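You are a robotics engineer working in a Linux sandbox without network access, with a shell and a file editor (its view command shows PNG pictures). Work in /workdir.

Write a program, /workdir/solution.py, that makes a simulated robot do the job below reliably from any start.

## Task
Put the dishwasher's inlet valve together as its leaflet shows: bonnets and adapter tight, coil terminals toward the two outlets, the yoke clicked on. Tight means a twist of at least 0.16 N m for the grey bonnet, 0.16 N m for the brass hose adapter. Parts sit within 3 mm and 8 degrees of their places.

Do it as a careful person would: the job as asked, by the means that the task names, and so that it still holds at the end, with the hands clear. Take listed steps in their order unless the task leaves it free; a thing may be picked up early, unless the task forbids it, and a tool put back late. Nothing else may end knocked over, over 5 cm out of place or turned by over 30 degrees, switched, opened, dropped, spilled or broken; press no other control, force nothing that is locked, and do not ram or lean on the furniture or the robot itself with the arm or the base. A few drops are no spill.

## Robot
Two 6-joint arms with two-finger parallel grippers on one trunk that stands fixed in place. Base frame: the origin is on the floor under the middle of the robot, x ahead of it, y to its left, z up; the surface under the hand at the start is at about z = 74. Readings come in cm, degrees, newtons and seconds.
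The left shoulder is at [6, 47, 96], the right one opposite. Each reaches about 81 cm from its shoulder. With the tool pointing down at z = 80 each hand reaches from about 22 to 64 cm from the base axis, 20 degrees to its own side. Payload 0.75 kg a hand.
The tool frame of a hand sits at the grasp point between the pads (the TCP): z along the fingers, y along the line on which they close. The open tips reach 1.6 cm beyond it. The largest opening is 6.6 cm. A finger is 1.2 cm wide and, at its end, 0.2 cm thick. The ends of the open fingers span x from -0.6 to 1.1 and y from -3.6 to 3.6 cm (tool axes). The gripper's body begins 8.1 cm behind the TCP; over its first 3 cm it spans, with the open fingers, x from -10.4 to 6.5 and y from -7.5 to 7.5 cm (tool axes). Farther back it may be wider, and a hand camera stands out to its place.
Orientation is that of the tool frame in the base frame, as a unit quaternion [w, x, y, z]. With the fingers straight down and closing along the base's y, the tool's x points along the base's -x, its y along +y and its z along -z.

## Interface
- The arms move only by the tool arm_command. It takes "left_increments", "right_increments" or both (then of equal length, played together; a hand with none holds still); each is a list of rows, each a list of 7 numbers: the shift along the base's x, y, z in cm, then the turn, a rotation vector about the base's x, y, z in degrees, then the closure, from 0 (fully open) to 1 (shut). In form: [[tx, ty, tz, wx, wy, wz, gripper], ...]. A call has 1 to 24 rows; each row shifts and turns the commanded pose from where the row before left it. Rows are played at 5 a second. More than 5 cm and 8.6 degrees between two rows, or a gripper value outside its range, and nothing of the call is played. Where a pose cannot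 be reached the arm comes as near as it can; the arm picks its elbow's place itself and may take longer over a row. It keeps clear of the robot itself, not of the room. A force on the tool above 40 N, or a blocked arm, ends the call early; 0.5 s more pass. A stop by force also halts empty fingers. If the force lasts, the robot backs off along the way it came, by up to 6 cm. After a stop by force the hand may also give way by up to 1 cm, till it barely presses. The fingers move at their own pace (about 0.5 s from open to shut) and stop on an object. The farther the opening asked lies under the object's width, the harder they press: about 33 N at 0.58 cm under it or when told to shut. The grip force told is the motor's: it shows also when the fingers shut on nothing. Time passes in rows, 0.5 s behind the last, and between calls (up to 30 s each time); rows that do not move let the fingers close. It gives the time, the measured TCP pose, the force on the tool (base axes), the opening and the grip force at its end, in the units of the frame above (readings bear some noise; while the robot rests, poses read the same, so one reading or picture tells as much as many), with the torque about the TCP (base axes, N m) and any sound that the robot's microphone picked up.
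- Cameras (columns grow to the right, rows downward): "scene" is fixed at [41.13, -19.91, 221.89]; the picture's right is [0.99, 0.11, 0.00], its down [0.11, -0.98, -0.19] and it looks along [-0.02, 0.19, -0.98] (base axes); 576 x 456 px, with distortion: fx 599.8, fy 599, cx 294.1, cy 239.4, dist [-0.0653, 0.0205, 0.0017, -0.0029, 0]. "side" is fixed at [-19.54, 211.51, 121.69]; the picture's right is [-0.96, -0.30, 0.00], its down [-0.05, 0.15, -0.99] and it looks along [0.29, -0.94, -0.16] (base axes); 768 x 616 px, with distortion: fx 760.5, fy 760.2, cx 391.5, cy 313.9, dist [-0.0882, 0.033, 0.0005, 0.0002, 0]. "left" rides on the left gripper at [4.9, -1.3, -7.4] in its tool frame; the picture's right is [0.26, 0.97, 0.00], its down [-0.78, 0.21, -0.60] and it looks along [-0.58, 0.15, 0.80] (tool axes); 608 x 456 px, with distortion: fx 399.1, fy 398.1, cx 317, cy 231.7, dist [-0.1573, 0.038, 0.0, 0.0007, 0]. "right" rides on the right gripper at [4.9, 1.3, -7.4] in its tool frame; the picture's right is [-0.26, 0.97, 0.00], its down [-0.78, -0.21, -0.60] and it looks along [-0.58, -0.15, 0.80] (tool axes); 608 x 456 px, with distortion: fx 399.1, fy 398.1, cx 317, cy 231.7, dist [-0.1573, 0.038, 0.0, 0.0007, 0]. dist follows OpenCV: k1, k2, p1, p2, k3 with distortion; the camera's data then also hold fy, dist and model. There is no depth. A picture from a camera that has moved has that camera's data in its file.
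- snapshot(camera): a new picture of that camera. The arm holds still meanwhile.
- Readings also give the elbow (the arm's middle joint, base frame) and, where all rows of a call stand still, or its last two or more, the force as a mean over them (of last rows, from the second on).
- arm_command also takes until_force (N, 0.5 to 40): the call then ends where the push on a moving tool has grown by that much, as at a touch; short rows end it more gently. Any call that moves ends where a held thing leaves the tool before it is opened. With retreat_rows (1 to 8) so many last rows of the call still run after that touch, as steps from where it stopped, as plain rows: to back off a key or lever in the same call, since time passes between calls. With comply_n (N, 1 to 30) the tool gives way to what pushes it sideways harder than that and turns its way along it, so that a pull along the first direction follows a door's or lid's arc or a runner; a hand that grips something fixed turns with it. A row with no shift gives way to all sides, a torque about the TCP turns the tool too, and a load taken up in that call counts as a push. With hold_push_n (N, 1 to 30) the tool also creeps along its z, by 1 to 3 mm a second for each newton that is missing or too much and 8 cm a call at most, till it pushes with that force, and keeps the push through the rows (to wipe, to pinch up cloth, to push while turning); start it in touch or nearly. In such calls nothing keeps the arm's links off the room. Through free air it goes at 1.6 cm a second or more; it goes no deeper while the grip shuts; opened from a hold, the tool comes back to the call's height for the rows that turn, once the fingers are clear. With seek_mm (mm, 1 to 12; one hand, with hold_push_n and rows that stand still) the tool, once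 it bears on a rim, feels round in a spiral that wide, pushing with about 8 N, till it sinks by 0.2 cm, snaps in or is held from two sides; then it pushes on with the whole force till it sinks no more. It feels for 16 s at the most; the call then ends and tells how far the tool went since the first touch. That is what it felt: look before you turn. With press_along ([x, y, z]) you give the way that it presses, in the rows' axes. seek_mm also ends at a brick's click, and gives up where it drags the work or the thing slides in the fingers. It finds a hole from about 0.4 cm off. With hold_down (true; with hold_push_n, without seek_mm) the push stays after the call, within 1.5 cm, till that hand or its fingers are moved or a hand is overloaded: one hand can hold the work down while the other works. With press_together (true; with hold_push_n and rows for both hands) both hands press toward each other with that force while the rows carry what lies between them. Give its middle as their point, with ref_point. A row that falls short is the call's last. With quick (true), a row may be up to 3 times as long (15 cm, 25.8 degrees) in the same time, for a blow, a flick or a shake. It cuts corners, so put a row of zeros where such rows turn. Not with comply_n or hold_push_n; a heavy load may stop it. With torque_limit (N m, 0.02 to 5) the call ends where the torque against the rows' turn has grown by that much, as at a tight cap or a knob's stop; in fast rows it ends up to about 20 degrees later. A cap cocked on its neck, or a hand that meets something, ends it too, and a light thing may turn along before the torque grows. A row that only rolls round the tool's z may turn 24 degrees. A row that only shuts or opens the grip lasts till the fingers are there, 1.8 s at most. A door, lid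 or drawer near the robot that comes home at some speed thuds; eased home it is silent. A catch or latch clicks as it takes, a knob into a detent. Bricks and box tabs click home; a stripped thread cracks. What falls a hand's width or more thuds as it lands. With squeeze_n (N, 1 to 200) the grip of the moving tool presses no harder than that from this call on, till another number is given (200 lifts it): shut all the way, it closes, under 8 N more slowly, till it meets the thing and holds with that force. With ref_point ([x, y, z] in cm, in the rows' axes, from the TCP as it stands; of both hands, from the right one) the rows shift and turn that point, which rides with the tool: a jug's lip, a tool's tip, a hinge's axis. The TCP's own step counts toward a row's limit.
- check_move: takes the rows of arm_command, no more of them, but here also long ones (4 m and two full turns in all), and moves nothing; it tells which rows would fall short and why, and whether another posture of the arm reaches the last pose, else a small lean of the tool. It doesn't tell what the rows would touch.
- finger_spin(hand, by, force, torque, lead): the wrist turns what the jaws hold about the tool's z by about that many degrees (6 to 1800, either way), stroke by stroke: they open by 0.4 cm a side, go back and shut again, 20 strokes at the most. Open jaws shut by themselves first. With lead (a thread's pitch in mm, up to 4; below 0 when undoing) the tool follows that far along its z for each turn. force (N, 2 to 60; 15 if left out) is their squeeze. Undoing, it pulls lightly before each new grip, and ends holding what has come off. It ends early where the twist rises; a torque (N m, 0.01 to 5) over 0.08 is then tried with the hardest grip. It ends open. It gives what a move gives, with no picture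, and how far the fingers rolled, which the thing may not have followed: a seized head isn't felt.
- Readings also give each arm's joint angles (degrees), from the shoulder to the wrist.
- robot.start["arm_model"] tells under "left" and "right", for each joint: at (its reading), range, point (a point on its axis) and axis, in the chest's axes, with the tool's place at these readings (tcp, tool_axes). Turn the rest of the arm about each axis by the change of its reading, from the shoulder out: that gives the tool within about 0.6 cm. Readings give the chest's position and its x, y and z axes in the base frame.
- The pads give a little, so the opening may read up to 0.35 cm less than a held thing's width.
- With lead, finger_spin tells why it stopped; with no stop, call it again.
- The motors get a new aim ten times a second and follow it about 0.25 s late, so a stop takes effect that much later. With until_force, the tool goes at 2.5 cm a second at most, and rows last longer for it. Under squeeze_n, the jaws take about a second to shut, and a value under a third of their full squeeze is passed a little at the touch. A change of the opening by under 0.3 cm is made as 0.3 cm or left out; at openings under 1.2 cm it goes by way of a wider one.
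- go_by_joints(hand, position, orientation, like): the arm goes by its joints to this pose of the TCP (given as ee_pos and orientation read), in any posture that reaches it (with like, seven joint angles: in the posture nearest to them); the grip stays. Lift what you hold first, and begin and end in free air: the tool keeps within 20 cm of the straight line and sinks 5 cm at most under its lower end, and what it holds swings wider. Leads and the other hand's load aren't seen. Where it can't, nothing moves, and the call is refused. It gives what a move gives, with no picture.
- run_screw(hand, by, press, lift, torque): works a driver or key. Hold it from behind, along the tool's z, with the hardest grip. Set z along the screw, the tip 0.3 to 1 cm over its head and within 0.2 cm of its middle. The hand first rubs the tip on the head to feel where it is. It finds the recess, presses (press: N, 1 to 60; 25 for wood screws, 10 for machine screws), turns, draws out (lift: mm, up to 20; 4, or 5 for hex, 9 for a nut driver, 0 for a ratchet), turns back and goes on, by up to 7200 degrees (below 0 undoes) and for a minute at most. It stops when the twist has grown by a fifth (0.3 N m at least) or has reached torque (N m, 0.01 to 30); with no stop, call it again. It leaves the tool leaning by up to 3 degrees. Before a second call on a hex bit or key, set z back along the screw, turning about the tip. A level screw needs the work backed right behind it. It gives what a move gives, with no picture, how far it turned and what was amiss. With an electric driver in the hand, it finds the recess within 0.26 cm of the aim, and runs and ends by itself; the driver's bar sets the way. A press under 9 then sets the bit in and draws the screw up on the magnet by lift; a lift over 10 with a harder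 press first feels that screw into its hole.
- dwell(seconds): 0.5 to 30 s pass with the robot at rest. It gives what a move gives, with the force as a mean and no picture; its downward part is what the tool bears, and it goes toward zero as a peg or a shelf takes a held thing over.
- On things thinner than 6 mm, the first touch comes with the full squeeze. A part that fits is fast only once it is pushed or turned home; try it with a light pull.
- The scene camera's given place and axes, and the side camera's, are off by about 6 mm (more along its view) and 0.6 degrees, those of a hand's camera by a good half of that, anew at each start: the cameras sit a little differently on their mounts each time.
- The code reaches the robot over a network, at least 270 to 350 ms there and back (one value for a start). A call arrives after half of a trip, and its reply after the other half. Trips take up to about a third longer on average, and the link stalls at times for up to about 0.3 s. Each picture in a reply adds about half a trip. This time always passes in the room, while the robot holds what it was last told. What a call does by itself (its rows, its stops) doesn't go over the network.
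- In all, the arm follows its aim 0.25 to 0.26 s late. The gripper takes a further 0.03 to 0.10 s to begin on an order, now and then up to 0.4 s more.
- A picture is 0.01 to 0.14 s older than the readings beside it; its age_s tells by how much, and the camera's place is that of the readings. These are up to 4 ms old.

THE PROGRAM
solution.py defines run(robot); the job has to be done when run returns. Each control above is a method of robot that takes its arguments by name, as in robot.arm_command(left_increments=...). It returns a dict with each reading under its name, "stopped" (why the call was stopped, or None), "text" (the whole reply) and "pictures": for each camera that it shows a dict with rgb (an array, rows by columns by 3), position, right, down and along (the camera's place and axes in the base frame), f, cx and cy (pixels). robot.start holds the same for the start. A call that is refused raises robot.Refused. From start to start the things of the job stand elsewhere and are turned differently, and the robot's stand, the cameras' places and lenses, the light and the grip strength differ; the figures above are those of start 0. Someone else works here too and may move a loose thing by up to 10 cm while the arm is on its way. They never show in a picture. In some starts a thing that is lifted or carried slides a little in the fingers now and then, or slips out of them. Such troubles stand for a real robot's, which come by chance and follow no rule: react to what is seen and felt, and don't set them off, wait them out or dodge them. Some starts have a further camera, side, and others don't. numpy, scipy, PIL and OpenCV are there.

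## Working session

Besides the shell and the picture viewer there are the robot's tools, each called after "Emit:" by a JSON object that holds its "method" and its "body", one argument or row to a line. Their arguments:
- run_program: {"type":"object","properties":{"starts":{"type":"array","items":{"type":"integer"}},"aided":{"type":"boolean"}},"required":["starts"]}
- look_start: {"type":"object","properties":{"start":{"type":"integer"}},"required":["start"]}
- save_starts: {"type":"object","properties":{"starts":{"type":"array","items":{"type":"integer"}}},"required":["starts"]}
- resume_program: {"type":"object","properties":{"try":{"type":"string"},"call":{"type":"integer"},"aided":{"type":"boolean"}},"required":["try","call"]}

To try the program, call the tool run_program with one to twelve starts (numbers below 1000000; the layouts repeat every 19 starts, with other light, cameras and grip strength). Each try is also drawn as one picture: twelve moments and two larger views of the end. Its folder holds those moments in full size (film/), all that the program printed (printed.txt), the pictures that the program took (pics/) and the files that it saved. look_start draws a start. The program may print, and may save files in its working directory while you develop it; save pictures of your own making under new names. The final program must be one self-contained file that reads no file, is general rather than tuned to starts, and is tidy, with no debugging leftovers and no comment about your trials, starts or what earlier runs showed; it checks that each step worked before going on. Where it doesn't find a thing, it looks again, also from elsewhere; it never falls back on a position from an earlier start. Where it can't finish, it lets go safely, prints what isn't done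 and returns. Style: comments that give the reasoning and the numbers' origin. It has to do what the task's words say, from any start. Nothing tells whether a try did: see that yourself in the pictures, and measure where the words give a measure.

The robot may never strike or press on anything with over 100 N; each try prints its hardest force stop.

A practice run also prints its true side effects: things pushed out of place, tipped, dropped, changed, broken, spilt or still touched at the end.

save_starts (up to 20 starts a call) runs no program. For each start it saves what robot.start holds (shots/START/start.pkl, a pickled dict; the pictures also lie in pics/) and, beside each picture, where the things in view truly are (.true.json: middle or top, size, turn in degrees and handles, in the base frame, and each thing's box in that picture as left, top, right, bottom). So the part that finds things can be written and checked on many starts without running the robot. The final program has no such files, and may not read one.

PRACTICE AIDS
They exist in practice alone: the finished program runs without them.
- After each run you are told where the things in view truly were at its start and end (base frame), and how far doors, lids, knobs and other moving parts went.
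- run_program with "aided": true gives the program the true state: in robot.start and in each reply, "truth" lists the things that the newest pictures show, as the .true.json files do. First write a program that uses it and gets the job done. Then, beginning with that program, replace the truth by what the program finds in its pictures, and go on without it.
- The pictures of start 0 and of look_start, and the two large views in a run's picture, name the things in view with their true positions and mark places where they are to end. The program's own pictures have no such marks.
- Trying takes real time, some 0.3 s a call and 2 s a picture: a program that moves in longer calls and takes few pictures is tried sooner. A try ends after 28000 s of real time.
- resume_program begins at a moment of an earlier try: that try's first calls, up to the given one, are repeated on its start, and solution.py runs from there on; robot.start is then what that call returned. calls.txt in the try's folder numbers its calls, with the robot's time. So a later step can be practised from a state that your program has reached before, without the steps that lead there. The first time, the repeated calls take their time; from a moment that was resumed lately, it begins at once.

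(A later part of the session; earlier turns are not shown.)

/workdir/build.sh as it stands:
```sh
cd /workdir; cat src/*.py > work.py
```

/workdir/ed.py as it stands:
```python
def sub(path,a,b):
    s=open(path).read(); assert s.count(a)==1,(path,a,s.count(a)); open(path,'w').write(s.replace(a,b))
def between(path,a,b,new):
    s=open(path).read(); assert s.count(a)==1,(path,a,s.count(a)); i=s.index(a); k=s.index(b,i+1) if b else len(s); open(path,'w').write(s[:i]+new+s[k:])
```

Emit:
{"method": "run_program", "body": {
  "starts": [1,2,3,4,5,6,7,8,9],
  "aided": true
}}

```text
start 1: the program ran to its end; ended at 151 s after 63 calls; force stops 0; side effects: none; picture: runs/033_start1/film.png
truly, at the start (base frame, cm): inlet valve body middle [45.2, 4.0, 76.5], turned -90.0 degrees; red diaphragm middle [36.8, 15.9, 74.8], turned 122.0 degrees; steel plunger middle [47.2, 28.7, 76.0], turned -24.0 degrees; blue coil middle [50.6, -23.0, 75.5], turned -48.0 degrees; red diaphragm middle [56.0, -0.1, 74.8], turned -59.0 degrees; steel plunger middle [41.3, 15.7, 76.0], turned 27.0 degrees; orange coil middle [40.8, -8.3, 75.5], turned 179.0 degrees; green flow restrictor middle [55.1, 7.6, 74.6], turned 70.0 degrees; yellow strainer middle [48.8, 13.6, 75.0], turned 41.0 degrees; grey bonnet middle [48.8, -10.3, 75.7], turned 103.0 degrees; grey bonnet middle [28.7, 12.7, 75.7], turned 83.0 degrees; black yoke middle [32.2, -7.8, 75.0], turned -32.0 degrees; brass hose adapter middle [55.4, -13.6, 75.9], turned 1.0 degrees; plunger block middle [50.5, 22.0, 74.8], turned -64.0 degrees; brown starter box inner wall middle [41.1, -31.8, 74.1], turned to 0.0 degrees (shut 90.0, open 0.0); brown starter box wall top middle [41.1, -34.3, 74.1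], turned to -0.0 degrees (shut 90.0, open 0.0)
truly, at the end (base frame, cm): inlet valve body middle [45.2, 4.0, 76.5], turned -90.0 degrees; red diaphragm middle [36.8, 15.9, 74.8], turned 122.0 degrees; steel plunger middle [47.2, 28.7, 76.0], turned -24.0 degrees; blue coil middle [50.6, -23.0, 75.5], turned -48.0 degrees; red diaphragm middle [56.0, -0.1, 74.8], turned -59.0 degrees; steel plunger middle [41.3, 15.7, 76.0], turned 27.0 degrees; orange coil middle [40.8, -8.3, 75.5], turned 179.0 degrees; green flow restrictor middle [55.1, 7.6, 74.6], turned 70.0 degrees; yellow strainer middle [48.8, 13.6, 75.0], turned 41.0 degrees; grey bonnet middle [48.8, -10.3, 75.7], turned 103.0 degrees; grey bonnet middle [28.7, 12.7, 75.7], turned 83.0 degrees; black yoke middle [32.2, -7.8, 75.0], turned -32.0 degrees; brass hose adapter middle [55.4, -13.6, 75.9], turned 1.0 degrees; plunger block middle [50.5, 22.0, 74.8], turned -64.0 degrees; valve leaflet middle [72.4, -0.1, 87.3], turned -83.0 degrees; brown starter box inner wall middle [41.1, -31.8, 74.1], turned to 0.0 degrees (shut 90.0, open 0.0)
truly, parts that move: brown starter box inner wall turns from 90 (shut) to 0 (open) degrees: 0 at the start, 0 to 0 on the way, 0 at the end; brown starter box wall top turns from 90 (shut) to 0 (open) degrees: -0 at the start, -0 to -0 on the way, -0 at the end; brown starter box front wall turns from 90 (shut) to 0 (open) degrees: -0 at the start, -0 to -0 on the way, -0 at the end; brown starter box right side turns from 90 (shut) to 0 (open) degrees: 0 at the start, 0 to 0 on the way, 0 at the end; brown starter box right back ear turns from 90 (shut) to 0 (open) degrees: 0 at the start, 0 to 0 on the way, 0 at the end; brown starter box right front ear turns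 from 90 (shut) to 0 (open) degrees: -0 at the start, -0 to -0 on the way, -0 at the end; brown starter box left front ear turns from 90 (shut) to 0 (open) degrees: -0 at the start, -0 to -0 on the way, -0 at the end; brown starter box back wall turns from 90 (shut) to 0 (open) degrees: -0 at the start, -0 to -0 on the way, -0 at the end
25.4
24.3
26 14 [([72.4, -0.1, 87.3], -83.0, [42.0, 19.3, 26.5])]

start 2: the program crashed; ended at 68 s after 33 calls; force stops 0; side effects: none; picture: runs/033_start2/film.png
truly, at the start (base frame, cm): inlet valve body middle [50.3, 14.9, 76.5], turned 78.0 degrees; red diaphragm middle [38.7, 20.5, 74.8], turned -162.0 degrees; steel plunger middle [61.0, 28.5, 76.0], turned -94.0 degrees; blue coil middle [34.4, 13.6, 75.5], turned -118.0 degrees; red diaphragm middle [36.6, 37.5, 74.8], turned 154.0 degrees; steel plunger middle [49.6, 37.3, 76.0], turned 98.0 degrees; orange coil middle [55.7, -0.2, 75.5], turned -82.0 degrees; green flow restrictor middle [62.2, 3.9, 74.6], turned -119.0 degrees; yellow strainer middle [29.5, -13.1, 75.0], turned -140.0 degrees; grey bonnet middle [27.9, 37.9, 75.7], turned 166.0 degrees; grey bonnet middle [49.2, 31.1, 75.7], turned 98.0 degrees; black yoke middle [48.7, -0.2, 75.0], turned 105.0 degrees; brass hose adapter middle [28.0, -5.0, 75.9], turned 102.0 degrees; plunger block middle [43.6, 39.8, 74.8], turned -84.0 degrees; brown starter box right front ear middle [29.7, -21.7, 74.1], turned to -0.0 degrees (shut 90.0, open 0.0); brown starter box inner wall middle [41.1, -16.8, 74.1], turned to 0.0 degrees (shut 90.0, open 0.0)
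truly, at the end (base frame, cm): inlet valve body middle [50.3, 14.9, 76.5], turned 78.0 degrees; red diaphragm middle [38.7, 20.5, 74.8], turned -162.0 degrees; steel plunger middle [61.0, 28.5, 76.0], turned -94.0 degrees; blue coil middle [34.4, 13.6, 75.5], turned -118.0 degrees; red diaphragm middle [36.6, 37.5, 74.8], turned 154.0 degrees; steel plunger middle [49.6, 37.3, 76.0], turned 98.0 degrees; orange coil middle [55.7, -0.2, 75.5], turned -82.0 degrees; green flow restrictor middle [62.2, 3.9, 74.6], turned -119.0 degrees; yellow strainer middle [29.5, -13.1, 75.0], turned -140.0 degrees; grey bonnet middle [27.9, 37.9, 75.7], turned 166.0 degrees; grey bonnet middle [49.2, 31.1, 75.7], turned 98.0 degrees; black yoke middle [48.7, -0.2, 75.0], turned 105.0 degrees; brass hose adapter middle [28.0, -5.0, 75.9], turned 102.0 degrees; brown starter box right lid wing middle [30.7, -49.9, 74.1], turned to 0.0 degrees (shut 90.0, open 0.0); brown starter box lid middle [41.1, -49.7, 74.1], turned to -0.0 degrees (shut 90.0, open 0.0); brown starter box right back ear middle [29.7, -40.7, 74.1], turned to 0.0 degrees (shut 90.0, open 0.0)
truly, parts that move: brown starter box right front ear turns from 90 (shut) to 0 (open) degrees: -0 at the start, -0 to -0 on the way, -0 at the end; brown starter box inner wall turns from 90 (shut) to 0 (open) degrees: 0 at the start, 0 to 0 on the way, 0 at the end; brown starter box lid turns from 90 (shut) to 0 (open) degrees: -0 at the start, -0 to -0 on the way, -0 at the end; brown starter box right back ear turns from 90 (shut) to 0 (open) degrees: 0 at the start, 0 to 0 on the way, 0 at the end; brown starter box back wall turns from 90 (shut) to 0 (open) degrees: -0 at the start, -0 to -0 on the way, -0 at the end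; brown starter box right lid wing turns from 90 (shut) to 0 (open) degrees: 0 at the start, 0 to 0 on the way, 0 at the end; brown starter box wall top turns from 90 (shut) to 0 (open) degrees: -0 at the start, -0 to -0 on the way, -0 at the end; brown starter box right side turns from 90 (shut) to 0 (open) degrees: 0 at the start, 0 to 0 on the way, 0 at the end
25.7
24.5
Traceback (most recent call last):
  File "solution.py", line 10, in run
    for shot in F.sweep(np.array([30,40,75.]),30): keep('sweep',shot)
                ~~~~~~~^^^^^^^^^^^^^^^^^^^^^^^^^^
  File "/workdir/work.py", line 1238, in sweep
    cells = cells[~(near & shot.sees(cells, margin=25) & shot.sees(cells + 2 * Z) & shot.sees(cells - Z))]
                           ~~~~~~~~~^^^^^^^^^^^^^^^^^^
  File "/workdir/work.py", line 1210, in sees
    seen[seen] = ~shape.hides(apply(inv(place), camera[:3, 3]), apply(inv(place), points[seen]))
                  ~~~~~~~~~~~^^^^^^^^^^^^^^^^^^^^^^^^^^^^^^^^^^^^^^^^^^^^^^^^^^^^^^^^^^^^^^^^^^^
  File "/workdir/work.py", line 243, in hides
    speed = (rays @ normals.reshape(-1, 3).T).reshape(len(points), -1, 6) + 1e-9
            ~~~~~~~~~~~~~~~~~~~~~~~~~~~~~~~~~~~~~~~~~^^^^^^^^^^^^^^^^^^^^
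ValueError: cannot reshape array of size 0 into shape (0,newaxis,6)

start 3: the program ran to its end; ended at 155 s after 65 calls; force stops 0; side effects: none; picture: runs/033_start3/film.png
truly, at the start (base frame, cm): inlet valve body middle [46.3, 6.8, 76.5], turned 89.0 degrees; red diaphragm middle [38.1, 23.7, 74.8], turned -150.0 degrees; steel plunger middle [63.4, 6.6, 76.0], turned 51.0 degrees; blue coil middle [40.4, -10.1, 75.5], turned 43.0 degrees; red diaphragm middle [33.6, 2.8, 74.8], turned 174.0 degrees; steel plunger middle [59.8, 5.7, 76.0], turned 88.0 degrees; orange coil middle [35.5, -19.3, 75.5], turned -175.0 degrees; green flow restrictor middle [50.0, -23.6, 74.6], turned -147.0 degrees; yellow strainer middle [53.5, -11.2, 75.0], turned 115.0 degrees; grey bonnet middle [59.4, 12.8, 75.7], turned -154.0 degrees; grey bonnet middle [57.3, 24.5, 75.7], turned -21.0 degrees; black yoke middle [57.8, -3.6, 75.0], turned 169.0 degrees; brass hose adapter middle [56.8, -18.8, 75.9], turned -20.0 degrees; brown starter box right front ear middle [34.7, -36.6, 74.1], turned to -0.0 degrees (shut 90.0, open 0.0); brown starter box inner wall middle [46.1, -31.8, 74.1], turned to 0.0 degrees (shut 90.0, open 0.0); brown starter box wall top middle [46.1, -34.3, 74.1], turned to -0.0 degrees (shut 90.0, open 0.0)
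truly, at the end (base frame, cm): inlet valve body middle [46.3, 6.8, 76.5], turned 89.0 degrees; red diaphragm middle [38.1, 23.7, 74.8], turned -150.0 degrees; steel plunger middle [63.4, 6.6, 76.0], turned 51.0 degrees; blue coil middle [40.4, -10.1, 75.5], turned 43.0 degrees; red diaphragm middle [33.6, 2.8, 74.8], turned 174.0 degrees; steel plunger middle [59.8, 5.7, 76.0], turned 88.0 degrees; orange coil middle [35.5, -19.3, 75.5], turned -175.0 degrees; green flow restrictor middle [50.0, -23.6, 74.6], turned -147.0 degrees; yellow strainer middle [53.5, -11.2, 75.0], turned 115.0 degrees; grey bonnet middle [59.4, 12.8, 75.7], turned -154.0 degrees; grey bonnet middle [57.3, 24.5, 75.7], turned -21.0 degrees; black yoke middle [57.8, -3.6, 75.0], turned 169.0 degrees; brass hose adapter middle [56.8, -18.8, 75.9], turned -20.0 degrees; plunger block middle [44.5, 19.8, 74.8], turned -88.0 degrees; valve leaflet middle [78.3, -3.9, 87.3], turned -88.0 degrees; brown starter box inner wall middle [46.1, -31.8, 74.1], turned to 0.0 degrees (shut 90.0, open 0.0)
truly, parts that move: brown starter box right front ear turns from 90 (shut) to 0 (open) degrees: -0 at the start, -0 to -0 on the way, -0 at the end; brown starter box inner wall turns from 90 (shut) to 0 (open) degrees: 0 at the start, 0 to 0 on the way, 0 at the end; brown starter box wall top turns from 90 (shut) to 0 (open) degrees: -0 at the start, -0 to -0 on the way, -0 at the end; brown starter box right side turns from 90 (shut) to 0 (open) degrees: 0 at the start, 0 to 0 on the way, 0 at the end; brown starter box right back ear turns from 90 (shut) to 0 (open) degrees: 0 at the start, 0 to 0 on the way, 0 at the end; brown starter box front wall turns from 90 (shut) to 0 (open) degrees: -0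 at the start, -0 to -0 on the way, -0 at the end; brown starter box left front ear turns from 90 (shut) to 0 (open) degrees: -0 at the start, -0 to -0 on the way, -0 at the end
25.5
26.4
26 14 [([78.3, -3.9, 87.3], -88.0, [42.0, 19.3, 26.5])]

start 4: the program ran to its end; ended at 176 s after 70 calls; force stops 0; side effects: none; picture: runs/033_start4/film.png
truly, at the start (base frame, cm): inlet valve body middle [52.7, 10.1, 76.5], turned -95.0 degrees; red diaphragm middle [51.7, 20.7, 74.8], turned 11.0 degrees; steel plunger middle [33.8, 28.2, 76.0], turned 27.0 degrees; blue coil middle [56.5, -15.6, 75.5], turned -25.0 degrees; red diaphragm middle [56.6, 28.9, 74.8], turned -91.0 degrees; steel plunger middle [39.8, 11.8, 76.0], turned 93.0 degrees; orange coil middle [39.3, 4.5, 75.5], turned -175.0 degrees; green flow restrictor middle [56.0, 21.2, 74.6], turned -123.0 degrees; yellow strainer middle [38.9, 20.8, 75.0], turned -61.0 degrees; grey bonnet middle [29.0, 3.2, 75.7], turned -85.0 degrees; grey bonnet middle [50.6, 29.9, 75.7], turned -18.0 degrees; black yoke middle [39.9, -12.7, 75.0], turned -143.0 degrees; brass hose adapter middle [48.9, -0.7, 75.9], turned 119.0 degrees; plunger block middle [42.0, 28.3, 74.8], turned -87.0 degrees; brown starter box inner wall middle [41.1, -26.8, 74.1], turned to 0.0 degrees (shut 90.0, open 0.0); brown starter box wall top middle [41.1, -29.3, 74.1], turned to -0.0 degrees (shut 90.0, open 0.0)
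truly, at the end (base frame, cm): inlet valve body middle [52.7, 10.1, 76.5], turned -95.0 degrees; red diaphragm middle [51.7, 20.7, 74.8], turned 11.0 degrees; steel plunger middle [33.8, 28.2, 76.0], turned 27.0 degrees; blue coil middle [56.5, -15.6, 75.5], turned -25.0 degrees; red diaphragm middle [56.6, 28.9, 74.8], turned -91.0 degrees; steel plunger middle [39.8, 11.8, 76.0], turned 93.0 degrees; orange coil middle [39.3, 4.5, 75.5], turned -175.0 degrees; green flow restrictor middle [56.0, 21.2, 74.6], turned -123.0 degrees; yellow strainer middle [38.9, 20.8, 75.0], turned -61.0 degrees; grey bonnet middle [29.0, 3.2, 75.7], turned -85.0 degrees; grey bonnet middle [50.6, 29.9, 75.7], turned -18.0 degrees; black yoke middle [39.9, -12.7, 75.0], turned -143.0 degrees; brass hose adapter middle [48.9, -0.7, 75.9], turned 119.0 degrees; valve leaflet middle [77.1, 10.3, 87.3], turned -80.0 degrees; plunger block middle [42.0, 28.3, 74.8], turned -87.0 degrees; brown starter box inner wall middle [41.1, -26.8, 74.1], turned to 0.0 degrees (shut 90.0, open 0.0)
truly, parts that move: brown starter box inner wall turns from 90 (shut) to 0 (open) degrees: 0 at the start, 0 to 0 on the way, 0 at the end; brown starter box wall top turns from 90 (shut) to 0 (open) degrees: -0 at the start, -0 to -0 on the way, -0 at the end; brown starter box right back ear turns from 90 (shut) to 0 (open) degrees: 0 at the start, 0 to 0 on the way, 0 at the end; brown starter box back wall turns from 90 (shut) to 0 (open) degrees: -0 at the start, -0 to -0 on the way, -0 at the end; brown starter box right lid wing turns from 90 (shut) to 0 (open) degrees: 0 at the start, 0 to 0 on the way, 0 at the end; brown starter box right front ear turns from 90 (shut) to 0 (open) degrees: -0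 at the start, -0 to -0 on the way, -0 at the end; brown starter box right side turns from 90 (shut) to 0 (open) degrees: 0 at the start, 0 to 0 on the way, 0 at the end; brown starter box front wall turns from 90 (shut) to 0 (open) degrees: -0 at the start, -0 to -0 on the way, -0 at the end
21.9
22.4
27 14 [([77.1, 10.3, 87.3], -80.0, [42.0, 19.3, 26.5])]

start 5: the program ran to its end; ended at 165 s after 64 calls; force stops 0; side effects: none; picture: runs/033_start5/film.png
truly, at the start (base frame, cm): inlet valve body middle [40.2, 9.0, 76.5], turned -90.0 degrees; red diaphragm middle [51.8, -2.4, 74.8], turned -133.0 degrees; steel plunger middle [40.7, 18.1, 76.0], turned 82.0 degrees; blue coil middle [44.6, -14.3, 75.5], turned -74.0 degrees; red diaphragm middle [25.6, 10.4, 74.8], turned 74.0 degrees; steel plunger middle [30.4, -1.8, 76.0], turned 32.0 degrees; orange coil middle [50.4, 19.6, 75.5], turned 75.0 degrees; green flow restrictor middle [34.8, 20.5, 74.6], turned 121.0 degrees; yellow strainer middle [33.9, -10.5, 75.0], turned 36.0 degrees; grey bonnet middle [38.8, -2.8, 75.7], turned 0.0 degrees; grey bonnet middle [27.0, 16.4, 75.7], turned -60.0 degrees; black yoke middle [31.0, -16.7, 75.0], turned 167.0 degrees; brass hose adapter middle [27.7, 2.5, 75.9], turned -101.0 degrees; brown starter box inner wall middle [36.1, -26.8, 74.1], turned to 0.0 degrees (shut 90.0, open 0.0); plunger block middle [43.1, 27.3, 74.8], turned -104.0 degrees; brown starter box wall top middle [36.1, -29.3, 74.1], turned to -0.0 degrees (shut 90.0, open 0.0)
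truly, at the end (base frame, cm): inlet valve body middle [40.2, 9.0, 76.5], turned -90.0 degrees; red diaphragm middle [51.8, -2.4, 74.8], turned -133.0 degrees; steel plunger middle [40.7, 18.1, 76.0], turned 82.0 degrees; blue coil middle [44.6, -14.3, 75.5], turned -74.0 degrees; red diaphragm middle [25.6, 10.4, 74.8], turned 74.0 degrees; steel plunger middle [30.4, -1.8, 76.0], turned 32.0 degrees; orange coil middle [50.4, 19.6, 75.5], turned 75.0 degrees; green flow restrictor middle [34.8, 20.5, 74.6], turned 121.0 degrees; yellow strainer middle [33.9, -10.5, 75.0], turned 36.0 degrees; grey bonnet middle [38.8, -2.8, 75.7], turned 0.0 degrees; grey bonnet middle [27.0, 16.4, 75.7], turned -60.0 degrees; black yoke middle [31.0, -16.7, 75.0], turned 167.0 degrees; brass hose adapter middle [27.7, 2.5, 75.9], turned -101.0 degrees; plunger block middle [43.1, 27.3, 74.8], turned -104.0 degrees; valve leaflet middle [69.7, 4.3, 87.3], turned -96.0 degrees; brown starter box inner wall middle [36.1, -26.8, 74.1], turned to 0.0 degrees (shut 90.0, open 0.0)
truly, parts that move: brown starter box inner wall turns from 90 (shut) to 0 (open) degrees: 0 at the start, 0 to 0 on the way, 0 at the end; brown starter box wall top turns from 90 (shut) to 0 (open) degrees: -0 at the start, -0 to -0 on the way, -0 at the end; brown starter box right front ear turns from 90 (shut) to 0 (open) degrees: -0 at the start, -0 to -0 on the way, -0 at the end; brown starter box back wall turns from 90 (shut) to 0 (open) degrees: -0 at the start, -0 to -0 on the way, -0 at the end; brown starter box right back ear turns from 90 (shut) to 0 (open) degrees: 0 at the start, 0 to 0 on the way, 0 at the end; brown starter box left front ear turns from 90 (shut) to 0 (open) degrees: -0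 at the start, -0 to -0 on the way, -0 at the end; brown starter box front wall turns from 90 (shut) to 0 (open) degrees: -0 at the start, -0 to -0 on the way, -0 at the end
22.3
22.1
25 14 [([69.7, 4.3, 87.3], -96.0, [42.0, 19.3, 26.5])]

start 6: the program crashed; ended at 76 s after 34 calls; force stops 0; side effects: none; picture: runs/033_start6/film.png
truly, at the start (base frame, cm): inlet valve body middle [54.7, 2.6, 76.5], turned 2.0 degrees; red diaphragm middle [59.0, 17.7, 74.8], turned 56.0 degrees; steel plunger middle [55.0, 37.6, 76.0], turned 25.0 degrees; blue coil middle [30.5, -12.8, 75.5], turned 110.0 degrees; red diaphragm middle [57.6, 32.4, 74.8], turned 16.0 degrees; steel plunger middle [43.8, 12.8, 76.0], turned -105.0 degrees; orange coil middle [40.3, 1.1, 75.5], turned 15.0 degrees; green flow restrictor middle [39.2, 21.3, 74.6], turned 78.0 degrees; yellow strainer middle [34.8, 20.8, 75.0], turned 87.0 degrees; grey bonnet middle [32.3, 6.0, 75.7], turned 5.0 degrees; grey bonnet middle [43.9, 33.3, 75.7], turned -97.0 degrees; black yoke middle [58.5, -12.6, 75.0], turned 140.0 degrees; brass hose adapter middle [52.6, 15.8, 75.9], turned 3.0 degrees; plunger block middle [35.9, 28.7, 74.8], turned -109.0 degrees; brown starter box inner wall middle [41.1, -21.8, 74.1], turned to 0.0 degrees (shut 90.0, open 0.0); brown starter box right front ear middle [29.7, -26.7, 74.1], turned to -0.0 degrees (shut 90.0, open 0.0)
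truly, at the end (base frame, cm): inlet valve body middle [54.7, 2.6, 76.5], turned 2.0 degrees; red diaphragm middle [59.0, 17.7, 74.8], turned 56.0 degrees; steel plunger middle [55.0, 37.6, 76.0], turned 25.0 degrees; blue coil middle [30.5, -12.8, 75.5], turned 110.0 degrees; red diaphragm middle [57.6, 32.4, 74.8], turned 16.0 degrees; steel plunger middle [43.8, 12.8, 76.0], turned -105.0 degrees; orange coil middle [40.3, 1.1, 75.5], turned 15.0 degrees; green flow restrictor middle [39.2, 21.3, 74.6], turned 78.0 degrees; yellow strainer middle [34.8, 20.8, 75.0], turned 87.0 degrees; grey bonnet middle [32.3, 6.0, 75.7], turned 5.0 degrees; grey bonnet middle [43.9, 33.3, 75.7], turned -97.0 degrees; black yoke middle [58.5, -12.6, 75.0], turned 140.0 degrees; brass hose adapter middle [52.6, 15.8, 75.9], turned 3.0 degrees; valve leaflet middle [76.3, 16.5, 87.3], turned -101.0 degrees; brown starter box right lid wing middle [30.7, -54.9, 74.1], turned to 0.0 degrees (shut 90.0, open 0.0); brown starter box right back ear middle [29.7, -45.7, 74.1], turned to 0.0 degrees (shut 90.0, open 0.0)
truly, parts that move: brown starter box inner wall turns from 90 (shut) to 0 (open) degrees: 0 at the start, 0 to 0 on the way, 0 at the end; brown starter box right front ear turns from 90 (shut) to 0 (open) degrees: -0 at the start, -0 to -0 on the way, -0 at the end; brown starter box wall top turns from 90 (shut) to 0 (open) degrees: -0 at the start, -0 to -0 on the way, -0 at the end; brown starter box right lid wing turns from 90 (shut) to 0 (open) degrees: 0 at the start, 0 to 0 on the way, 0 at the end; brown starter box right back ear turns from 90 (shut) to 0 (open) degrees: 0 at the start, 0 to 0 on the way, 0 at the end; brown starter box back wall turns from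 90 (shut) to 0 (open) degrees: -0 at the start, -0 to -0 on the way, -0 at the end; brown starter box right side turns from 90 (shut) to 0 (open) degrees: 0 at the start, 0 to 0 on the way, 0 at the end; brown starter box front wall turns from 90 (shut) to 0 (open) degrees: -0 at the start, -0 to -0 on the way, -0 at the end
26.4
23.4
Traceback (most recent call last):
  File "solution.py", line 10, in run
    for shot in F.sweep(np.array([30,40,75.]),30): keep('sweep',shot)
                ~~~~~~~^^^^^^^^^^^^^^^^^^^^^^^^^^
  File "/workdir/work.py", line 1238, in sweep
    cells = cells[~(near & shot.sees(cells, margin=25) & shot.sees(cells + 2 * Z) & shot.sees(cells - Z))]
                           ~~~~~~~~~^^^^^^^^^^^^^^^^^^
  File "/workdir/work.py", line 1210, in sees
    seen[seen] = ~shape.hides(apply(inv(place), camera[:3, 3]), apply(inv(place), points[seen]))
                  ~~~~~~~~~~~^^^^^^^^^^^^^^^^^^^^^^^^^^^^^^^^^^^^^^^^^^^^^^^^^^^^^^^^^^^^^^^^^^^
  File "/workdir/work.py", line 243, in hides
    speed = (rays @ normals.reshape(-1, 3).T).reshape(len(points), -1, 6) + 1e-9
            ~~~~~~~~~~~~~~~~~~~~~~~~~~~~~~~~~~~~~~~~~^^^^^^^^^^^^^^^^^^^^
ValueError: cannot reshape array of size 0 into shape (0,newaxis,6)

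start 7: the program ran to its end; ended at 174 s after 70 calls; force stops 0; side effects: none; picture: runs/033_start7/film.png
truly, at the start (base frame, cm): inlet valve body middle [46.9, 18.8, 76.5], turned -92.0 degrees; red diaphragm middle [43.4, -12.9, 74.8], turned 170.0 degrees; steel plunger middle [31.0, 9.4, 76.0], turned -69.0 degrees; blue coil middle [32.9, 3.5, 75.5], turned -91.0 degrees; red diaphragm middle [28.1, 26.9, 74.8], turned 22.0 degrees; steel plunger middle [32.8, 19.9, 76.0], turned 16.0 degrees; orange coil middle [31.7, -10.6, 75.5], turned 153.0 degrees; green flow restrictor middle [46.6, 9.3, 74.6], turned 71.0 degrees; yellow strainer middle [42.7, 5.2, 75.0], turned 175.0 degrees; grey bonnet middle [62.8, 16.0, 75.7], turned -93.0 degrees; grey bonnet middle [43.4, 32.9, 75.7], turned -82.0 degrees; black yoke middle [58.4, 6.1, 75.0], turned -85.0 degrees; brass hose adapter middle [60.4, -3.7, 75.9], turned 60.0 degrees; plunger block middle [35.2, 28.4, 74.8], turned -127.0 degrees; brown starter box inner wall middle [41.1, -21.8, 74.1], turned to 0.0 degrees (shut 90.0, open 0.0); brown starter box wall top middle [41.1, -24.3, 74.1], turned to -0.0 degrees (shut 90.0, open 0.0)
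truly, at the end (base frame, cm): inlet valve body middle [46.9, 18.8, 76.5], turned -92.0 degrees; red diaphragm middle [43.4, -12.9, 74.8], turned 170.0 degrees; steel plunger middle [31.0, 9.4, 76.0], turned -69.0 degrees; blue coil middle [32.9, 3.5, 75.5], turned -91.0 degrees; red diaphragm middle [28.1, 26.9, 74.8], turned 22.0 degrees; steel plunger middle [32.8, 19.9, 76.0], turned 16.0 degrees; orange coil middle [31.7, -10.6, 75.5], turned 153.0 degrees; green flow restrictor middle [46.6, 9.3, 74.6], turned 71.0 degrees; yellow strainer middle [42.7, 5.2, 75.0], turned 175.0 degrees; grey bonnet middle [62.8, 16.0, 75.7], turned -93.0 degrees; grey bonnet middle [43.4, 32.9, 75.7], turned -82.0 degrees; black yoke middle [58.4, 6.1, 75.0], turned -85.0 degrees; brass hose adapter middle [60.4, -3.7, 75.9], turned 60.0 degrees; plunger block middle [35.2, 28.4, 74.8], turned -127.0 degrees; valve leaflet middle [76.9, 12.9, 87.3], turned -88.0 degrees; brown starter box inner wall middle [41.1, -21.8, 74.1], turned to 0.0 degrees (shut 90.0, open 0.0)
truly, parts that move: brown starter box inner wall turns from 90 (shut) to 0 (open) degrees: 0 at the start, 0 to 0 on the way, 0 at the end; brown starter box wall top turns from 90 (shut) to 0 (open) degrees: -0 at the start, -0 to -0 on the way, -0 at the end; brown starter box right front ear turns from 90 (shut) to 0 (open) degrees: -0 at the start, -0 to -0 on the way, -0 at the end; brown starter box right back ear turns from 90 (shut) to 0 (open) degrees: 0 at the start, 0 to 0 on the way, 0 at the end; brown starter box right lid wing turns from 90 (shut) to 0 (open) degrees: 0 at the start, 0 to 0 on the way, 0 at the end; brown starter box back wall turns from 90 (shut) to 0 (open) degrees: -0 at the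 start, -0 to -0 on the way, -0 at the end; brown starter box right side turns from 90 (shut) to 0 (open) degrees: 0 at the start, 0 to 0 on the way, 0 at the end; brown starter box front wall turns from 90 (shut) to 0 (open) degrees: -0 at the start, -0 to -0 on the way, -0 at the end
23.2
25.8
27 14 [([76.9, 12.9, 87.3], -88.0, [42.0, 19.3, 26.5])]

start 8: the program crashed; ended at 84 s after 36 calls; force stops 0; side effects: none; picture: runs/033_start8/film.png
truly, at the start (base frame, cm): inlet valve body middle [51.2, 8.7, 76.5], turned 4.0 degrees; red diaphragm middle [60.6, 31.8, 74.8], turned 97.0 degrees; steel plunger middle [33.9, 27.2, 76.0], turned -24.0 degrees; blue coil middle [35.7, -16.5, 75.5], turned -55.0 degrees; red diaphragm middle [48.8, 19.7, 74.8], turned -27.0 degrees; steel plunger middle [28.1, 14.6, 76.0], turned 43.0 degrees; orange coil middle [53.4, -10.5, 75.5], turned 126.0 degrees; green flow restrictor middle [38.6, 17.1, 74.6], turned -140.0 degrees; yellow strainer middle [38.7, -10.7, 75.0], turned 111.0 degrees; grey bonnet middle [58.6, 24.9, 75.7], turned 97.0 degrees; grey bonnet middle [50.8, 27.1, 75.7], turned -161.0 degrees; black yoke middle [54.6, -18.8, 75.0], turned -30.0 degrees; brass hose adapter middle [38.6, -5.5, 75.9], turned 14.0 degrees; plunger block middle [44.4, 27.1, 74.8], turned -93.0 degrees; brown starter box inner wall middle [41.1, -26.8, 74.1], turned to 0.0 degrees (shut 90.0, open 0.0); brown starter box right front ear middle [29.7, -31.7, 74.1], turned to -0.0 degrees (shut 90.0, open 0.0)
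truly, at the end (base frame, cm): inlet valve body middle [51.2, 8.7, 76.5], turned 4.0 degrees; red diaphragm middle [60.6, 31.8, 74.8], turned 97.0 degrees; steel plunger middle [33.9, 27.2, 76.0], turned -24.0 degrees; blue coil middle [35.7, -16.5, 75.5], turned -55.0 degrees; red diaphragm middle [48.8, 19.7, 74.8], turned -27.0 degrees; steel plunger middle [28.1, 14.6, 76.0], turned 43.0 degrees; orange coil middle [53.4, -10.5, 75.5], turned 126.0 degrees; green flow restrictor middle [38.6, 17.1, 74.6], turned -140.0 degrees; yellow strainer middle [38.7, -10.7, 75.0], turned 111.0 degrees; grey bonnet middle [58.6, 24.9, 75.7], turned 97.0 degrees; grey bonnet middle [50.8, 27.1, 75.7], turned -161.0 degrees; black yoke middle [54.6, -18.8, 75.0], turned -30.0 degrees; brass hose adapter middle [38.6, -5.5, 75.9], turned 14.0 degrees; plunger block middle [44.4, 27.1, 74.8], turned -93.0 degrees; brown starter box right back ear middle [29.7, -50.7, 74.1], turned to 0.0 degrees (shut 90.0, open 0.0); brown starter box right side middle [29.7, -41.3, 74.1], turned to 0.0 degrees (shut 90.0, open 0.0)
truly, parts that move: brown starter box inner wall turns from 90 (shut) to 0 (open) degrees: 0 at the start, 0 to 0 on the way, 0 at the end; brown starter box right front ear turns from 90 (shut) to 0 (open) degrees: -0 at the start, -0 to -0 on the way, -0 at the end; brown starter box wall top turns from 90 (shut) to 0 (open) degrees: -0 at the start, -0 to -0 on the way, -0 at the end; brown starter box right back ear turns from 90 (shut) to 0 (open) degrees: 0 at the start, 0 to 0 on the way, 0 at the end; brown starter box right side turns from 90 (shut) to 0 (open) degrees: 0 at the start, 0 to 0 on the way, 0 at the end; brown starter box back wall turns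 from 90 (shut) to 0 (open) degrees: -0 at the start, -0 to -0 on the way, -0 at the end; brown starter box front wall turns from 90 (shut) to 0 (open) degrees: -0 at the start, -0 to -0 on the way, -0 at the end
26.4
26.3
Traceback (most recent call last):
  File "solution.py", line 10, in run
    for shot in F.sweep(np.array([30,40,75.]),30): keep('sweep',shot)
                ~~~~~~~^^^^^^^^^^^^^^^^^^^^^^^^^^
  File "/workdir/work.py", line 1238, in sweep
    cells = cells[~(near & shot.sees(cells, margin=25) & shot.sees(cells + 2 * Z) & shot.sees(cells - Z))]
                           ~~~~~~~~~^^^^^^^^^^^^^^^^^^
  File "/workdir/work.py", line 1210, in sees
    seen[seen] = ~shape.hides(apply(inv(place), camera[:3, 3]), apply(inv(place), points[seen]))
                  ~~~~~~~~~~~^^^^^^^^^^^^^^^^^^^^^^^^^^^^^^^^^^^^^^^^^^^^^^^^^^^^^^^^^^^^^^^^^^^
  File "/workdir/work.py", line 243, in hides
    speed = (rays @ normals.reshape(-1, 3).T).reshape(len(points), -1, 6) + 1e-9
            ~~~~~~~~~~~~~~~~~~~~~~~~~~~~~~~~~~~~~~~~~^^^^^^^^^^^^^^^^^^^^
ValueError: cannot reshape array of size 0 into shape (0,newaxis,6)

start 9: the program ran to its end; ended at 156 s after 65 calls; force stops 0; side effects: none; picture: runs/033_start9/film.png
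truly, at the start (base frame, cm): inlet valve body middle [53.0, 15.6, 76.5], turned 82.0 degrees; red diaphragm middle [48.3, 26.1, 74.8], turned 155.0 degrees; steel plunger middle [41.4, 11.7, 76.0], turned -144.0 degrees; blue coil middle [62.8, -10.3, 75.5], turned 82.0 degrees; red diaphragm middle [50.0, 31.9, 74.8], turned 65.0 degrees; steel plunger middle [34.3, 9.0, 76.0], turned -124.0 degrees; orange coil middle [47.6, -6.9, 75.5], turned -108.0 degrees; green flow restrictor middle [38.5, -7.2, 74.6], turned 121.0 degrees; yellow strainer middle [43.0, 26.1, 75.0], turned -35.0 degrees; grey bonnet middle [60.2, 28.0, 75.7], turned -141.0 degrees; grey bonnet middle [61.8, 39.0, 75.7], turned 117.0 degrees; black yoke middle [53.7, 1.9, 75.0], turned 162.0 degrees; brass hose adapter middle [42.2, -14.0, 75.9], turned 31.0 degrees; brown starter box inner wall middle [46.1, -21.8, 74.1], turned to 0.0 degrees (shut 90.0, open 0.0); brown starter box right front ear middle [34.7, -26.7, 74.1], turned to -0.0 degrees (shut 90.0, open 0.0); brown starter box wall top middle [46.1, -24.3, 74.1], turned to -0.0 degrees (shut 90.0, open 0.0)
truly, at the end (base frame, cm): inlet valve body middle [53.0, 15.6, 76.5], turned 82.0 degrees; red diaphragm middle [48.3, 26.1, 74.8], turned 155.0 degrees; steel plunger middle [41.4, 11.7, 76.0], turned -144.0 degrees; blue coil middle [62.8, -10.3, 75.5], turned 82.0 degrees; red diaphragm middle [50.0, 31.9, 74.8], turned 65.0 degrees; steel plunger middle [34.3, 9.0, 76.0], turned -124.0 degrees; orange coil middle [47.6, -6.9, 75.5], turned -108.0 degrees; green flow restrictor middle [38.5, -7.2, 74.6], turned 121.0 degrees; yellow strainer middle [43.0, 26.1, 75.0], turned -35.0 degrees; grey bonnet middle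 [60.2, 28.0, 75.7], turned -141.0 degrees; grey bonnet middle [61.8, 39.0, 75.7], turned 117.0 degrees; black yoke middle [53.7, 1.9, 75.0], turned 162.0 degrees; brass hose adapter middle [42.2, -14.0, 75.9], turned 31.0 degrees; plunger block middle [36.1, 29.2, 74.8], turned -128.0 degrees; valve leaflet middle [80.9, 13.4, 87.3], turned -101.0 degrees; brown starter box inner wall middle [46.1, -21.8, 74.1], turned to 0.0 degrees (shut 90.0, open 0.0)
truly, parts that move: brown starter box inner wall turns from 90 (shut) to 0 (open) degrees: 0 at the start, 0 to 0 on the way, 0 at the end; brown starter box right front ear turns from 90 (shut) to 0 (open) degrees: -0 at the start, -0 to -0 on the way, -0 at the end; brown starter box wall top turns from 90 (shut) to 0 (open) degrees: -0 at the start, -0 to -0 on the way, -0 at the end; brown starter box right back ear turns from 90 (shut) to 0 (open) degrees: 0 at the start, 0 to 0 on the way, 0 at the end; brown starter box right lid wing turns from 90 (shut) to 0 (open) degrees: 0 at the start, 0 to 0 on the way, 0 at the end; brown starter box right side turns from 90 (shut) to 0 (open) degrees: 0 at the start, 0 to 0 on the way, 0 at the end; brown starter box front wall turns from 90 (shut) to 0 (open) degrees: -0 at the start, -0 to -0 on the way, -0 at the end; brown starter box left front ear turns from 90 (shut) to 0 (open) degrees: -0 at the start, -0 to -0 on the way, -0 at the end
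23.4
25.8
26 14 [([80.9, 13.4, 87.3], -101.0, [42.0, 19.3, 26.5])]
```

```bash
cd /workdir && python3 - <<'E'
from ed import *
sub('src/b_vision.py',"speed = (rays @ normals.reshape(-1, 3).T).reshape(len(points), -1, 6) + 1e-9","speed = (rays @ normals.reshape(-1, 3).T).reshape(len(points), len(normals), 6) + 1e-9")
E
sh build.sh; ls -la runs/033_start1; ls runs/033_start1/pics | head -40; du -sh runs
```

```text
total 10140
drwxr-xr-x  4 agent agent    4096 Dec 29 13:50 .
drwxr-xr-x 44 agent agent    4096 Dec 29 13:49 ..
-rw-r--r--  1 agent agent    1314 Jan  1  1970 calls.txt
drwxr-xr-x  2 agent agent    4096 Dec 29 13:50 film
-rw-r--r--  1 agent agent 1197079 Jan  1  1970 film.png
drwxr-xr-x  2 agent agent    4096 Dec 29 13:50 pics
-rw-r--r--  1 agent agent      66 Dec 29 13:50 printed.txt
-rw-r--r--  1 agent agent    1201 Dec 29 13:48 solution.py
-rw-r--r--  1 agent agent 9150494 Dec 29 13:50 survey.pkl
000_left.json
000_left.png
000_right.json
000_right.png
000_scene.json
000_scene.png
000_side.json
000_side.png
010_left.json
010_left.png
012_left.json
012_left.png
015_left.json
015_left.png
017_left.json
017_left.png
021_right.json
021_right.png
024_right.json
024_right.png
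026_right.json
026_right.png
029_right.json
029_right.png
032_right.json
032_right.png
034_right.json
034_right.png
039_left.json
039_left.png
041_left.json
041_left.png
044_left.json
044_left.png
046_left.json
046_left.png
049_left.json
049_left.png
052_left.json
052_left.png
1.3G	runs
```

Emit:
{"method": "run_program", "body": {
  "starts": [2,6,8,10,11,12,13,14,15,16,17,18],
  "aided": true
}}

```text
start 2: the program ran to its end; ended at 161 s after 66 calls; force stops 0; side effects: none; picture: runs/034_start2/film.png
truly, at the start (base frame, cm): inlet valve body middle [50.3, 14.9, 76.5], turned 78.0 degrees; red diaphragm middle [38.7, 20.5, 74.8], turned -162.0 degrees; steel plunger middle [61.0, 28.5, 76.0], turned -94.0 degrees; blue coil middle [34.4, 13.6, 75.5], turned -118.0 degrees; red diaphragm middle [36.6, 37.5, 74.8], turned 154.0 degrees; steel plunger middle [49.6, 37.3, 76.0], turned 98.0 degrees; orange coil middle [55.7, -0.2, 75.5], turned -82.0 degrees; green flow restrictor middle [62.2, 3.9, 74.6], turned -119.0 degrees; yellow strainer middle [29.5, -13.1, 75.0], turned -140.0 degrees; grey bonnet middle [27.9, 37.9, 75.7], turned 166.0 degrees; grey bonnet middle [49.2, 31.1, 75.7], turned 98.0 degrees; black yoke middle [48.7, -0.2, 75.0], turned 105.0 degrees; brass hose adapter middle [28.0, -5.0, 75.9], turned 102.0 degrees; plunger block middle [43.6, 39.8, 74.8], turned -84.0 degrees; brown starter box right front ear middle [29.7, -21.7, 74.1], turned to -0.0 degrees (shut 90.0, open 0.0); brown starter box inner wall middle [41.1, -16.8, 74.1], turned to 0.0 degrees (shut 90.0, open 0.0)
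truly, at the end (base frame, cm): inlet valve body middle [50.3, 14.9, 76.5], turned 78.0 degrees; red diaphragm middle [38.7, 20.5, 74.8], turned -162.0 degrees; steel plunger middle [61.0, 28.5, 76.0], turned -94.0 degrees; blue coil middle [34.4, 13.6, 75.5], turned -118.0 degrees; red diaphragm middle [36.6, 37.5, 74.8], turned 154.0 degrees; steel plunger middle [49.6, 37.3, 76.0], turned 98.0 degrees; orange coil middle [55.7, -0.2, 75.5], turned -82.0 degrees; green flow restrictor middle [62.2, 3.9, 74.6], turned -119.0 degrees; yellow strainer middle [29.5, -13.1, 75.0], turned -140.0 degrees; grey bonnet middle [27.9, 37.9, 75.7], turned 166.0 degrees; grey bonnet middle [49.2, 31.1, 75.7], turned 98.0 degrees; black yoke middle [48.7, -0.2, 75.0], turned 105.0 degrees; brass hose adapter middle [28.0, -5.0, 75.9], turned 102.0 degrees; plunger block middle [43.6, 39.8, 74.8], turned -84.0 degrees; valve leaflet middle [75.7, 14.7, 87.3], turned -90.0 degrees; brown starter box inner wall middle [41.1, -16.8, 74.1], turned to 0.0 degrees (shut 90.0, open 0.0)
truly, parts that move: brown starter box right front ear turns from 90 (shut) to 0 (open) degrees: -0 at the start, -0 to -0 on the way, -0 at the end; brown starter box inner wall turns from 90 (shut) to 0 (open) degrees: 0 at the start, 0 to 0 on the way, 0 at the end; brown starter box lid turns from 90 (shut) to 0 (open) degrees: -0 at the start, -0 to -0 on the way, -0 at the end; brown starter box right back ear turns from 90 (shut) to 0 (open) degrees: 0 at the start, 0 to 0 on the way, 0 at the end; brown starter box back wall turns from 90 (shut) to 0 (open) degrees: -0 at the start, -0 to -0 on the way, -0 at the end; brown starter box right lid wing turns from 90 (shut) to 0 (open) degrees: 0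 at the start, 0 to 0 on the way, 0 at the end; brown starter box wall top turns from 90 (shut) to 0 (open) degrees: -0 at the start, -0 to -0 on the way, -0 at the end; brown starter box right side turns from 90 (shut) to 0 (open) degrees: 0 at the start, 0 to 0 on the way, 0 at the end
26.0
24.5
26 14 [([75.7, 14.7, 87.3], -90.0, [42.0, 19.3, 26.5])]

start 6: the program ran to its end; ended at 190 s after 71 calls; force stops 0; side effects: none; picture: runs/034_start6/film.png
truly, at the start (base frame, cm): inlet valve body middle [54.7, 2.6, 76.5], turned 2.0 degrees; red diaphragm middle [59.0, 17.7, 74.8], turned 56.0 degrees; steel plunger middle [55.0, 37.6, 76.0], turned 25.0 degrees; blue coil middle [30.5, -12.8, 75.5], turned 110.0 degrees; red diaphragm middle [57.6, 32.4, 74.8], turned 16.0 degrees; steel plunger middle [43.8, 12.8, 76.0], turned -105.0 degrees; orange coil middle [40.3, 1.1, 75.5], turned 15.0 degrees; green flow restrictor middle [39.2, 21.3, 74.6], turned 78.0 degrees; yellow strainer middle [34.8, 20.8, 75.0], turned 87.0 degrees; grey bonnet middle [32.3, 6.0, 75.7], turned 5.0 degrees; grey bonnet middle [43.9, 33.3, 75.7], turned -97.0 degrees; black yoke middle [58.5, -12.6, 75.0], turned 140.0 degrees; brass hose adapter middle [52.6, 15.8, 75.9], turned 3.0 degrees; plunger block middle [35.9, 28.7, 74.8], turned -109.0 degrees; brown starter box inner wall middle [41.1, -21.8, 74.1], turned to 0.0 degrees (shut 90.0, open 0.0); brown starter box right front ear middle [29.7, -26.7, 74.1], turned to -0.0 degrees (shut 90.0, open 0.0)
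truly, at the end (base frame, cm): inlet valve body middle [54.7, 2.6, 76.5], turned 2.0 degrees; red diaphragm middle [59.0, 17.7, 74.8], turned 56.0 degrees; steel plunger middle [55.0, 37.6, 76.0], turned 25.0 degrees; blue coil middle [30.5, -12.8, 75.5], turned 110.0 degrees; red diaphragm middle [57.6, 32.4, 74.8], turned 16.0 degrees; steel plunger middle [43.8, 12.8, 76.0], turned -105.0 degrees; orange coil middle [40.3, 1.1, 75.5], turned 15.0 degrees; green flow restrictor middle [39.2, 21.3, 74.6], turned 78.0 degrees; yellow strainer middle [34.8, 20.8, 75.0], turned 87.0 degrees; grey bonnet middle [32.3, 6.0, 75.7], turned 5.0 degrees; grey bonnet middle [43.9, 33.3, 75.7], turned -97.0 degrees; black yoke middle [58.5, -12.6, 75.0], turned 140.0 degrees; brass hose adapter middle [52.6, 15.8, 75.9], turned 3.0 degrees; brown starter box inner wall middle [41.1, -21.8, 74.1], turned to 0.0 degrees (shut 90.0, open 0.0); brown starter box wall top middle [41.1, -24.3, 74.1], turned to -0.0 degrees (shut 90.0, open 0.0); tablet sample middle [60.8, -22.0, 74.9], turned -94.0 degrees
truly, parts that move: brown starter box inner wall turns from 90 (shut) to 0 (open) degrees: 0 at the start, 0 to 0 on the way, 0 at the end; brown starter box right front ear turns from 90 (shut) to 0 (open) degrees: -0 at the start, -0 to -0 on the way, -0 at the end; brown starter box wall top turns from 90 (shut) to 0 (open) degrees: -0 at the start, -0 to -0 on the way, -0 at the end; brown starter box right lid wing turns from 90 (shut) to 0 (open) degrees: 0 at the start, 0 to 0 on the way, 0 at the end; brown starter box right back ear turns from 90 (shut) to 0 (open) degrees: 0 at the start, 0 to 0 on the way, 0 at the end; brown starter box back wall turns from 90 (shut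) to 0 (open) degrees: -0 at the start, -0 to -0 on the way, -0 at the end; brown starter box right side turns from 90 (shut) to 0 (open) degrees: 0 at the start, 0 to 0 on the way, 0 at the end; brown starter box front wall turns from 90 (shut) to 0 (open) degrees: -0 at the start, -0 to -0 on the way, -0 at the end
25.4
23.9
26 14 [([76.3, 16.5, 87.3], -101.0, [42.0, 19.3, 26.5])]

start 8: the program ran to its end; ended at 167 s after 68 calls; force stops 0; side effects: none; picture: runs/034_start8/film.png
truly, at the start (base frame, cm): inlet valve body middle [51.2, 8.7, 76.5], turned 4.0 degrees; red diaphragm middle [60.6, 31.8, 74.8], turned 97.0 degrees; steel plunger middle [33.9, 27.2, 76.0], turned -24.0 degrees; blue coil middle [35.7, -16.5, 75.5], turned -55.0 degrees; red diaphragm middle [48.8, 19.7, 74.8], turned -27.0 degrees; steel plunger middle [28.1, 14.6, 76.0], turned 43.0 degrees; orange coil middle [53.4, -10.5, 75.5], turned 126.0 degrees; green flow restrictor middle [38.6, 17.1, 74.6], turned -140.0 degrees; yellow strainer middle [38.7, -10.7, 75.0], turned 111.0 degrees; grey bonnet middle [58.6, 24.9, 75.7], turned 97.0 degrees; grey bonnet middle [50.8, 27.1, 75.7], turned -161.0 degrees; black yoke middle [54.6, -18.8, 75.0], turned -30.0 degrees; brass hose adapter middle [38.6, -5.5, 75.9], turned 14.0 degrees; plunger block middle [44.4, 27.1, 74.8], turned -93.0 degrees; brown starter box inner wall middle [41.1, -26.8, 74.1], turned to 0.0 degrees (shut 90.0, open 0.0); brown starter box right front ear middle [29.7, -31.7, 74.1], turned to -0.0 degrees (shut 90.0, open 0.0)
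truly, at the end (base frame, cm): inlet valve body middle [51.2, 8.7, 76.5], turned 4.0 degrees; red diaphragm middle [60.6, 31.8, 74.8], turned 97.0 degrees; steel plunger middle [33.9, 27.2, 76.0], turned -24.0 degrees; blue coil middle [35.7, -16.5, 75.5], turned -55.0 degrees; red diaphragm middle [48.8, 19.7, 74.8], turned -27.0 degrees; steel plunger middle [28.1, 14.6, 76.0], turned 43.0 degrees; orange coil middle [53.4, -10.5, 75.5], turned 126.0 degrees; green flow restrictor middle [38.6, 17.1, 74.6], turned -140.0 degrees; yellow strainer middle [38.7, -10.7, 75.0], turned 111.0 degrees; grey bonnet middle [58.6, 24.9, 75.7], turned 97.0 degrees; grey bonnet middle [50.8, 27.1, 75.7], turned -161.0 degrees; black yoke middle [54.6, -18.8, 75.0], turned -30.0 degrees; brass hose adapter middle [38.6, -5.5, 75.9], turned 14.0 degrees; valve leaflet middle [76.1, 7.9, 87.3], turned -88.0 degrees; plunger block middle [44.4, 27.1, 74.8], turned -93.0 degrees; brown starter box inner wall middle [41.1, -26.8, 74.1], turned to 0.0 degrees (shut 90.0, open 0.0)
truly, parts that move: brown starter box inner wall turns from 90 (shut) to 0 (open) degrees: 0 at the start, 0 to 0 on the way, 0 at the end; brown starter box right front ear turns from 90 (shut) to 0 (open) degrees: -0 at the start, -0 to -0 on the way, -0 at the end; brown starter box wall top turns from 90 (shut) to 0 (open) degrees: -0 at the start, -0 to -0 on the way, -0 at the end; brown starter box right back ear turns from 90 (shut) to 0 (open) degrees: 0 at the start, 0 to 0 on the way, 0 at the end; brown starter box right side turns from 90 (shut) to 0 (open) degrees: 0 at the start, 0 to 0 on the way, 0 at the end; brown starter box back wall turns from 90 (shut) to 0 (open) degrees: -0 at the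 start, -0 to -0 on the way, -0 at the end; brown starter box front wall turns from 90 (shut) to 0 (open) degrees: -0 at the start, -0 to -0 on the way, -0 at the end; brown starter box left front ear turns from 90 (shut) to 0 (open) degrees: -0 at the start, -0 to -0 on the way, -0 at the end
25.9
26.0
26 14 [([76.1, 7.9, 87.3], -88.0, [42.0, 19.3, 26.5])]

start 10: the program ran to its end; ended at 172 s after 67 calls; force stops 0; side effects: none; picture: runs/034_start10/film.png
truly, at the start (base frame, cm): inlet valve body middle [43.7, 18.4, 76.5], turned -93.0 degrees; red diaphragm middle [51.7, 1.9, 74.8], turned 60.0 degrees; steel plunger middle [55.6, 6.1, 76.0], turned 74.0 degrees; blue coil middle [31.9, -13.9, 75.5], turned -100.0 degrees; red diaphragm middle [32.0, 20.3, 74.8], turned 101.0 degrees; steel plunger middle [27.9, 26.9, 76.0], turned -25.0 degrees; orange coil middle [32.1, -1.7, 75.5], turned -63.0 degrees; green flow restrictor middle [33.8, 13.6, 74.6], turned -18.0 degrees; yellow strainer middle [38.3, 0.4, 75.0], turned -166.0 degrees; grey bonnet middle [55.1, 17.6, 75.7], turned 123.0 degrees; grey bonnet middle [56.3, 32.6, 75.7], turned 80.0 degrees; black yoke middle [53.4, -13.4, 75.0], turned -163.0 degrees; brass hose adapter middle [45.8, 3.2, 75.9], turned -98.0 degrees; brown starter box inner wall middle [41.1, -21.8, 74.1], turned to 0.0 degrees (shut 90.0, open 0.0); brown starter box wall top middle [41.1, -24.3, 74.1], turned to -0.0 degrees (shut 90.0, open 0.0); brown starter box front wall middle [41.1, -26.9, 74.1], turned to -0.0 degrees (shut 90.0, open 0.0)
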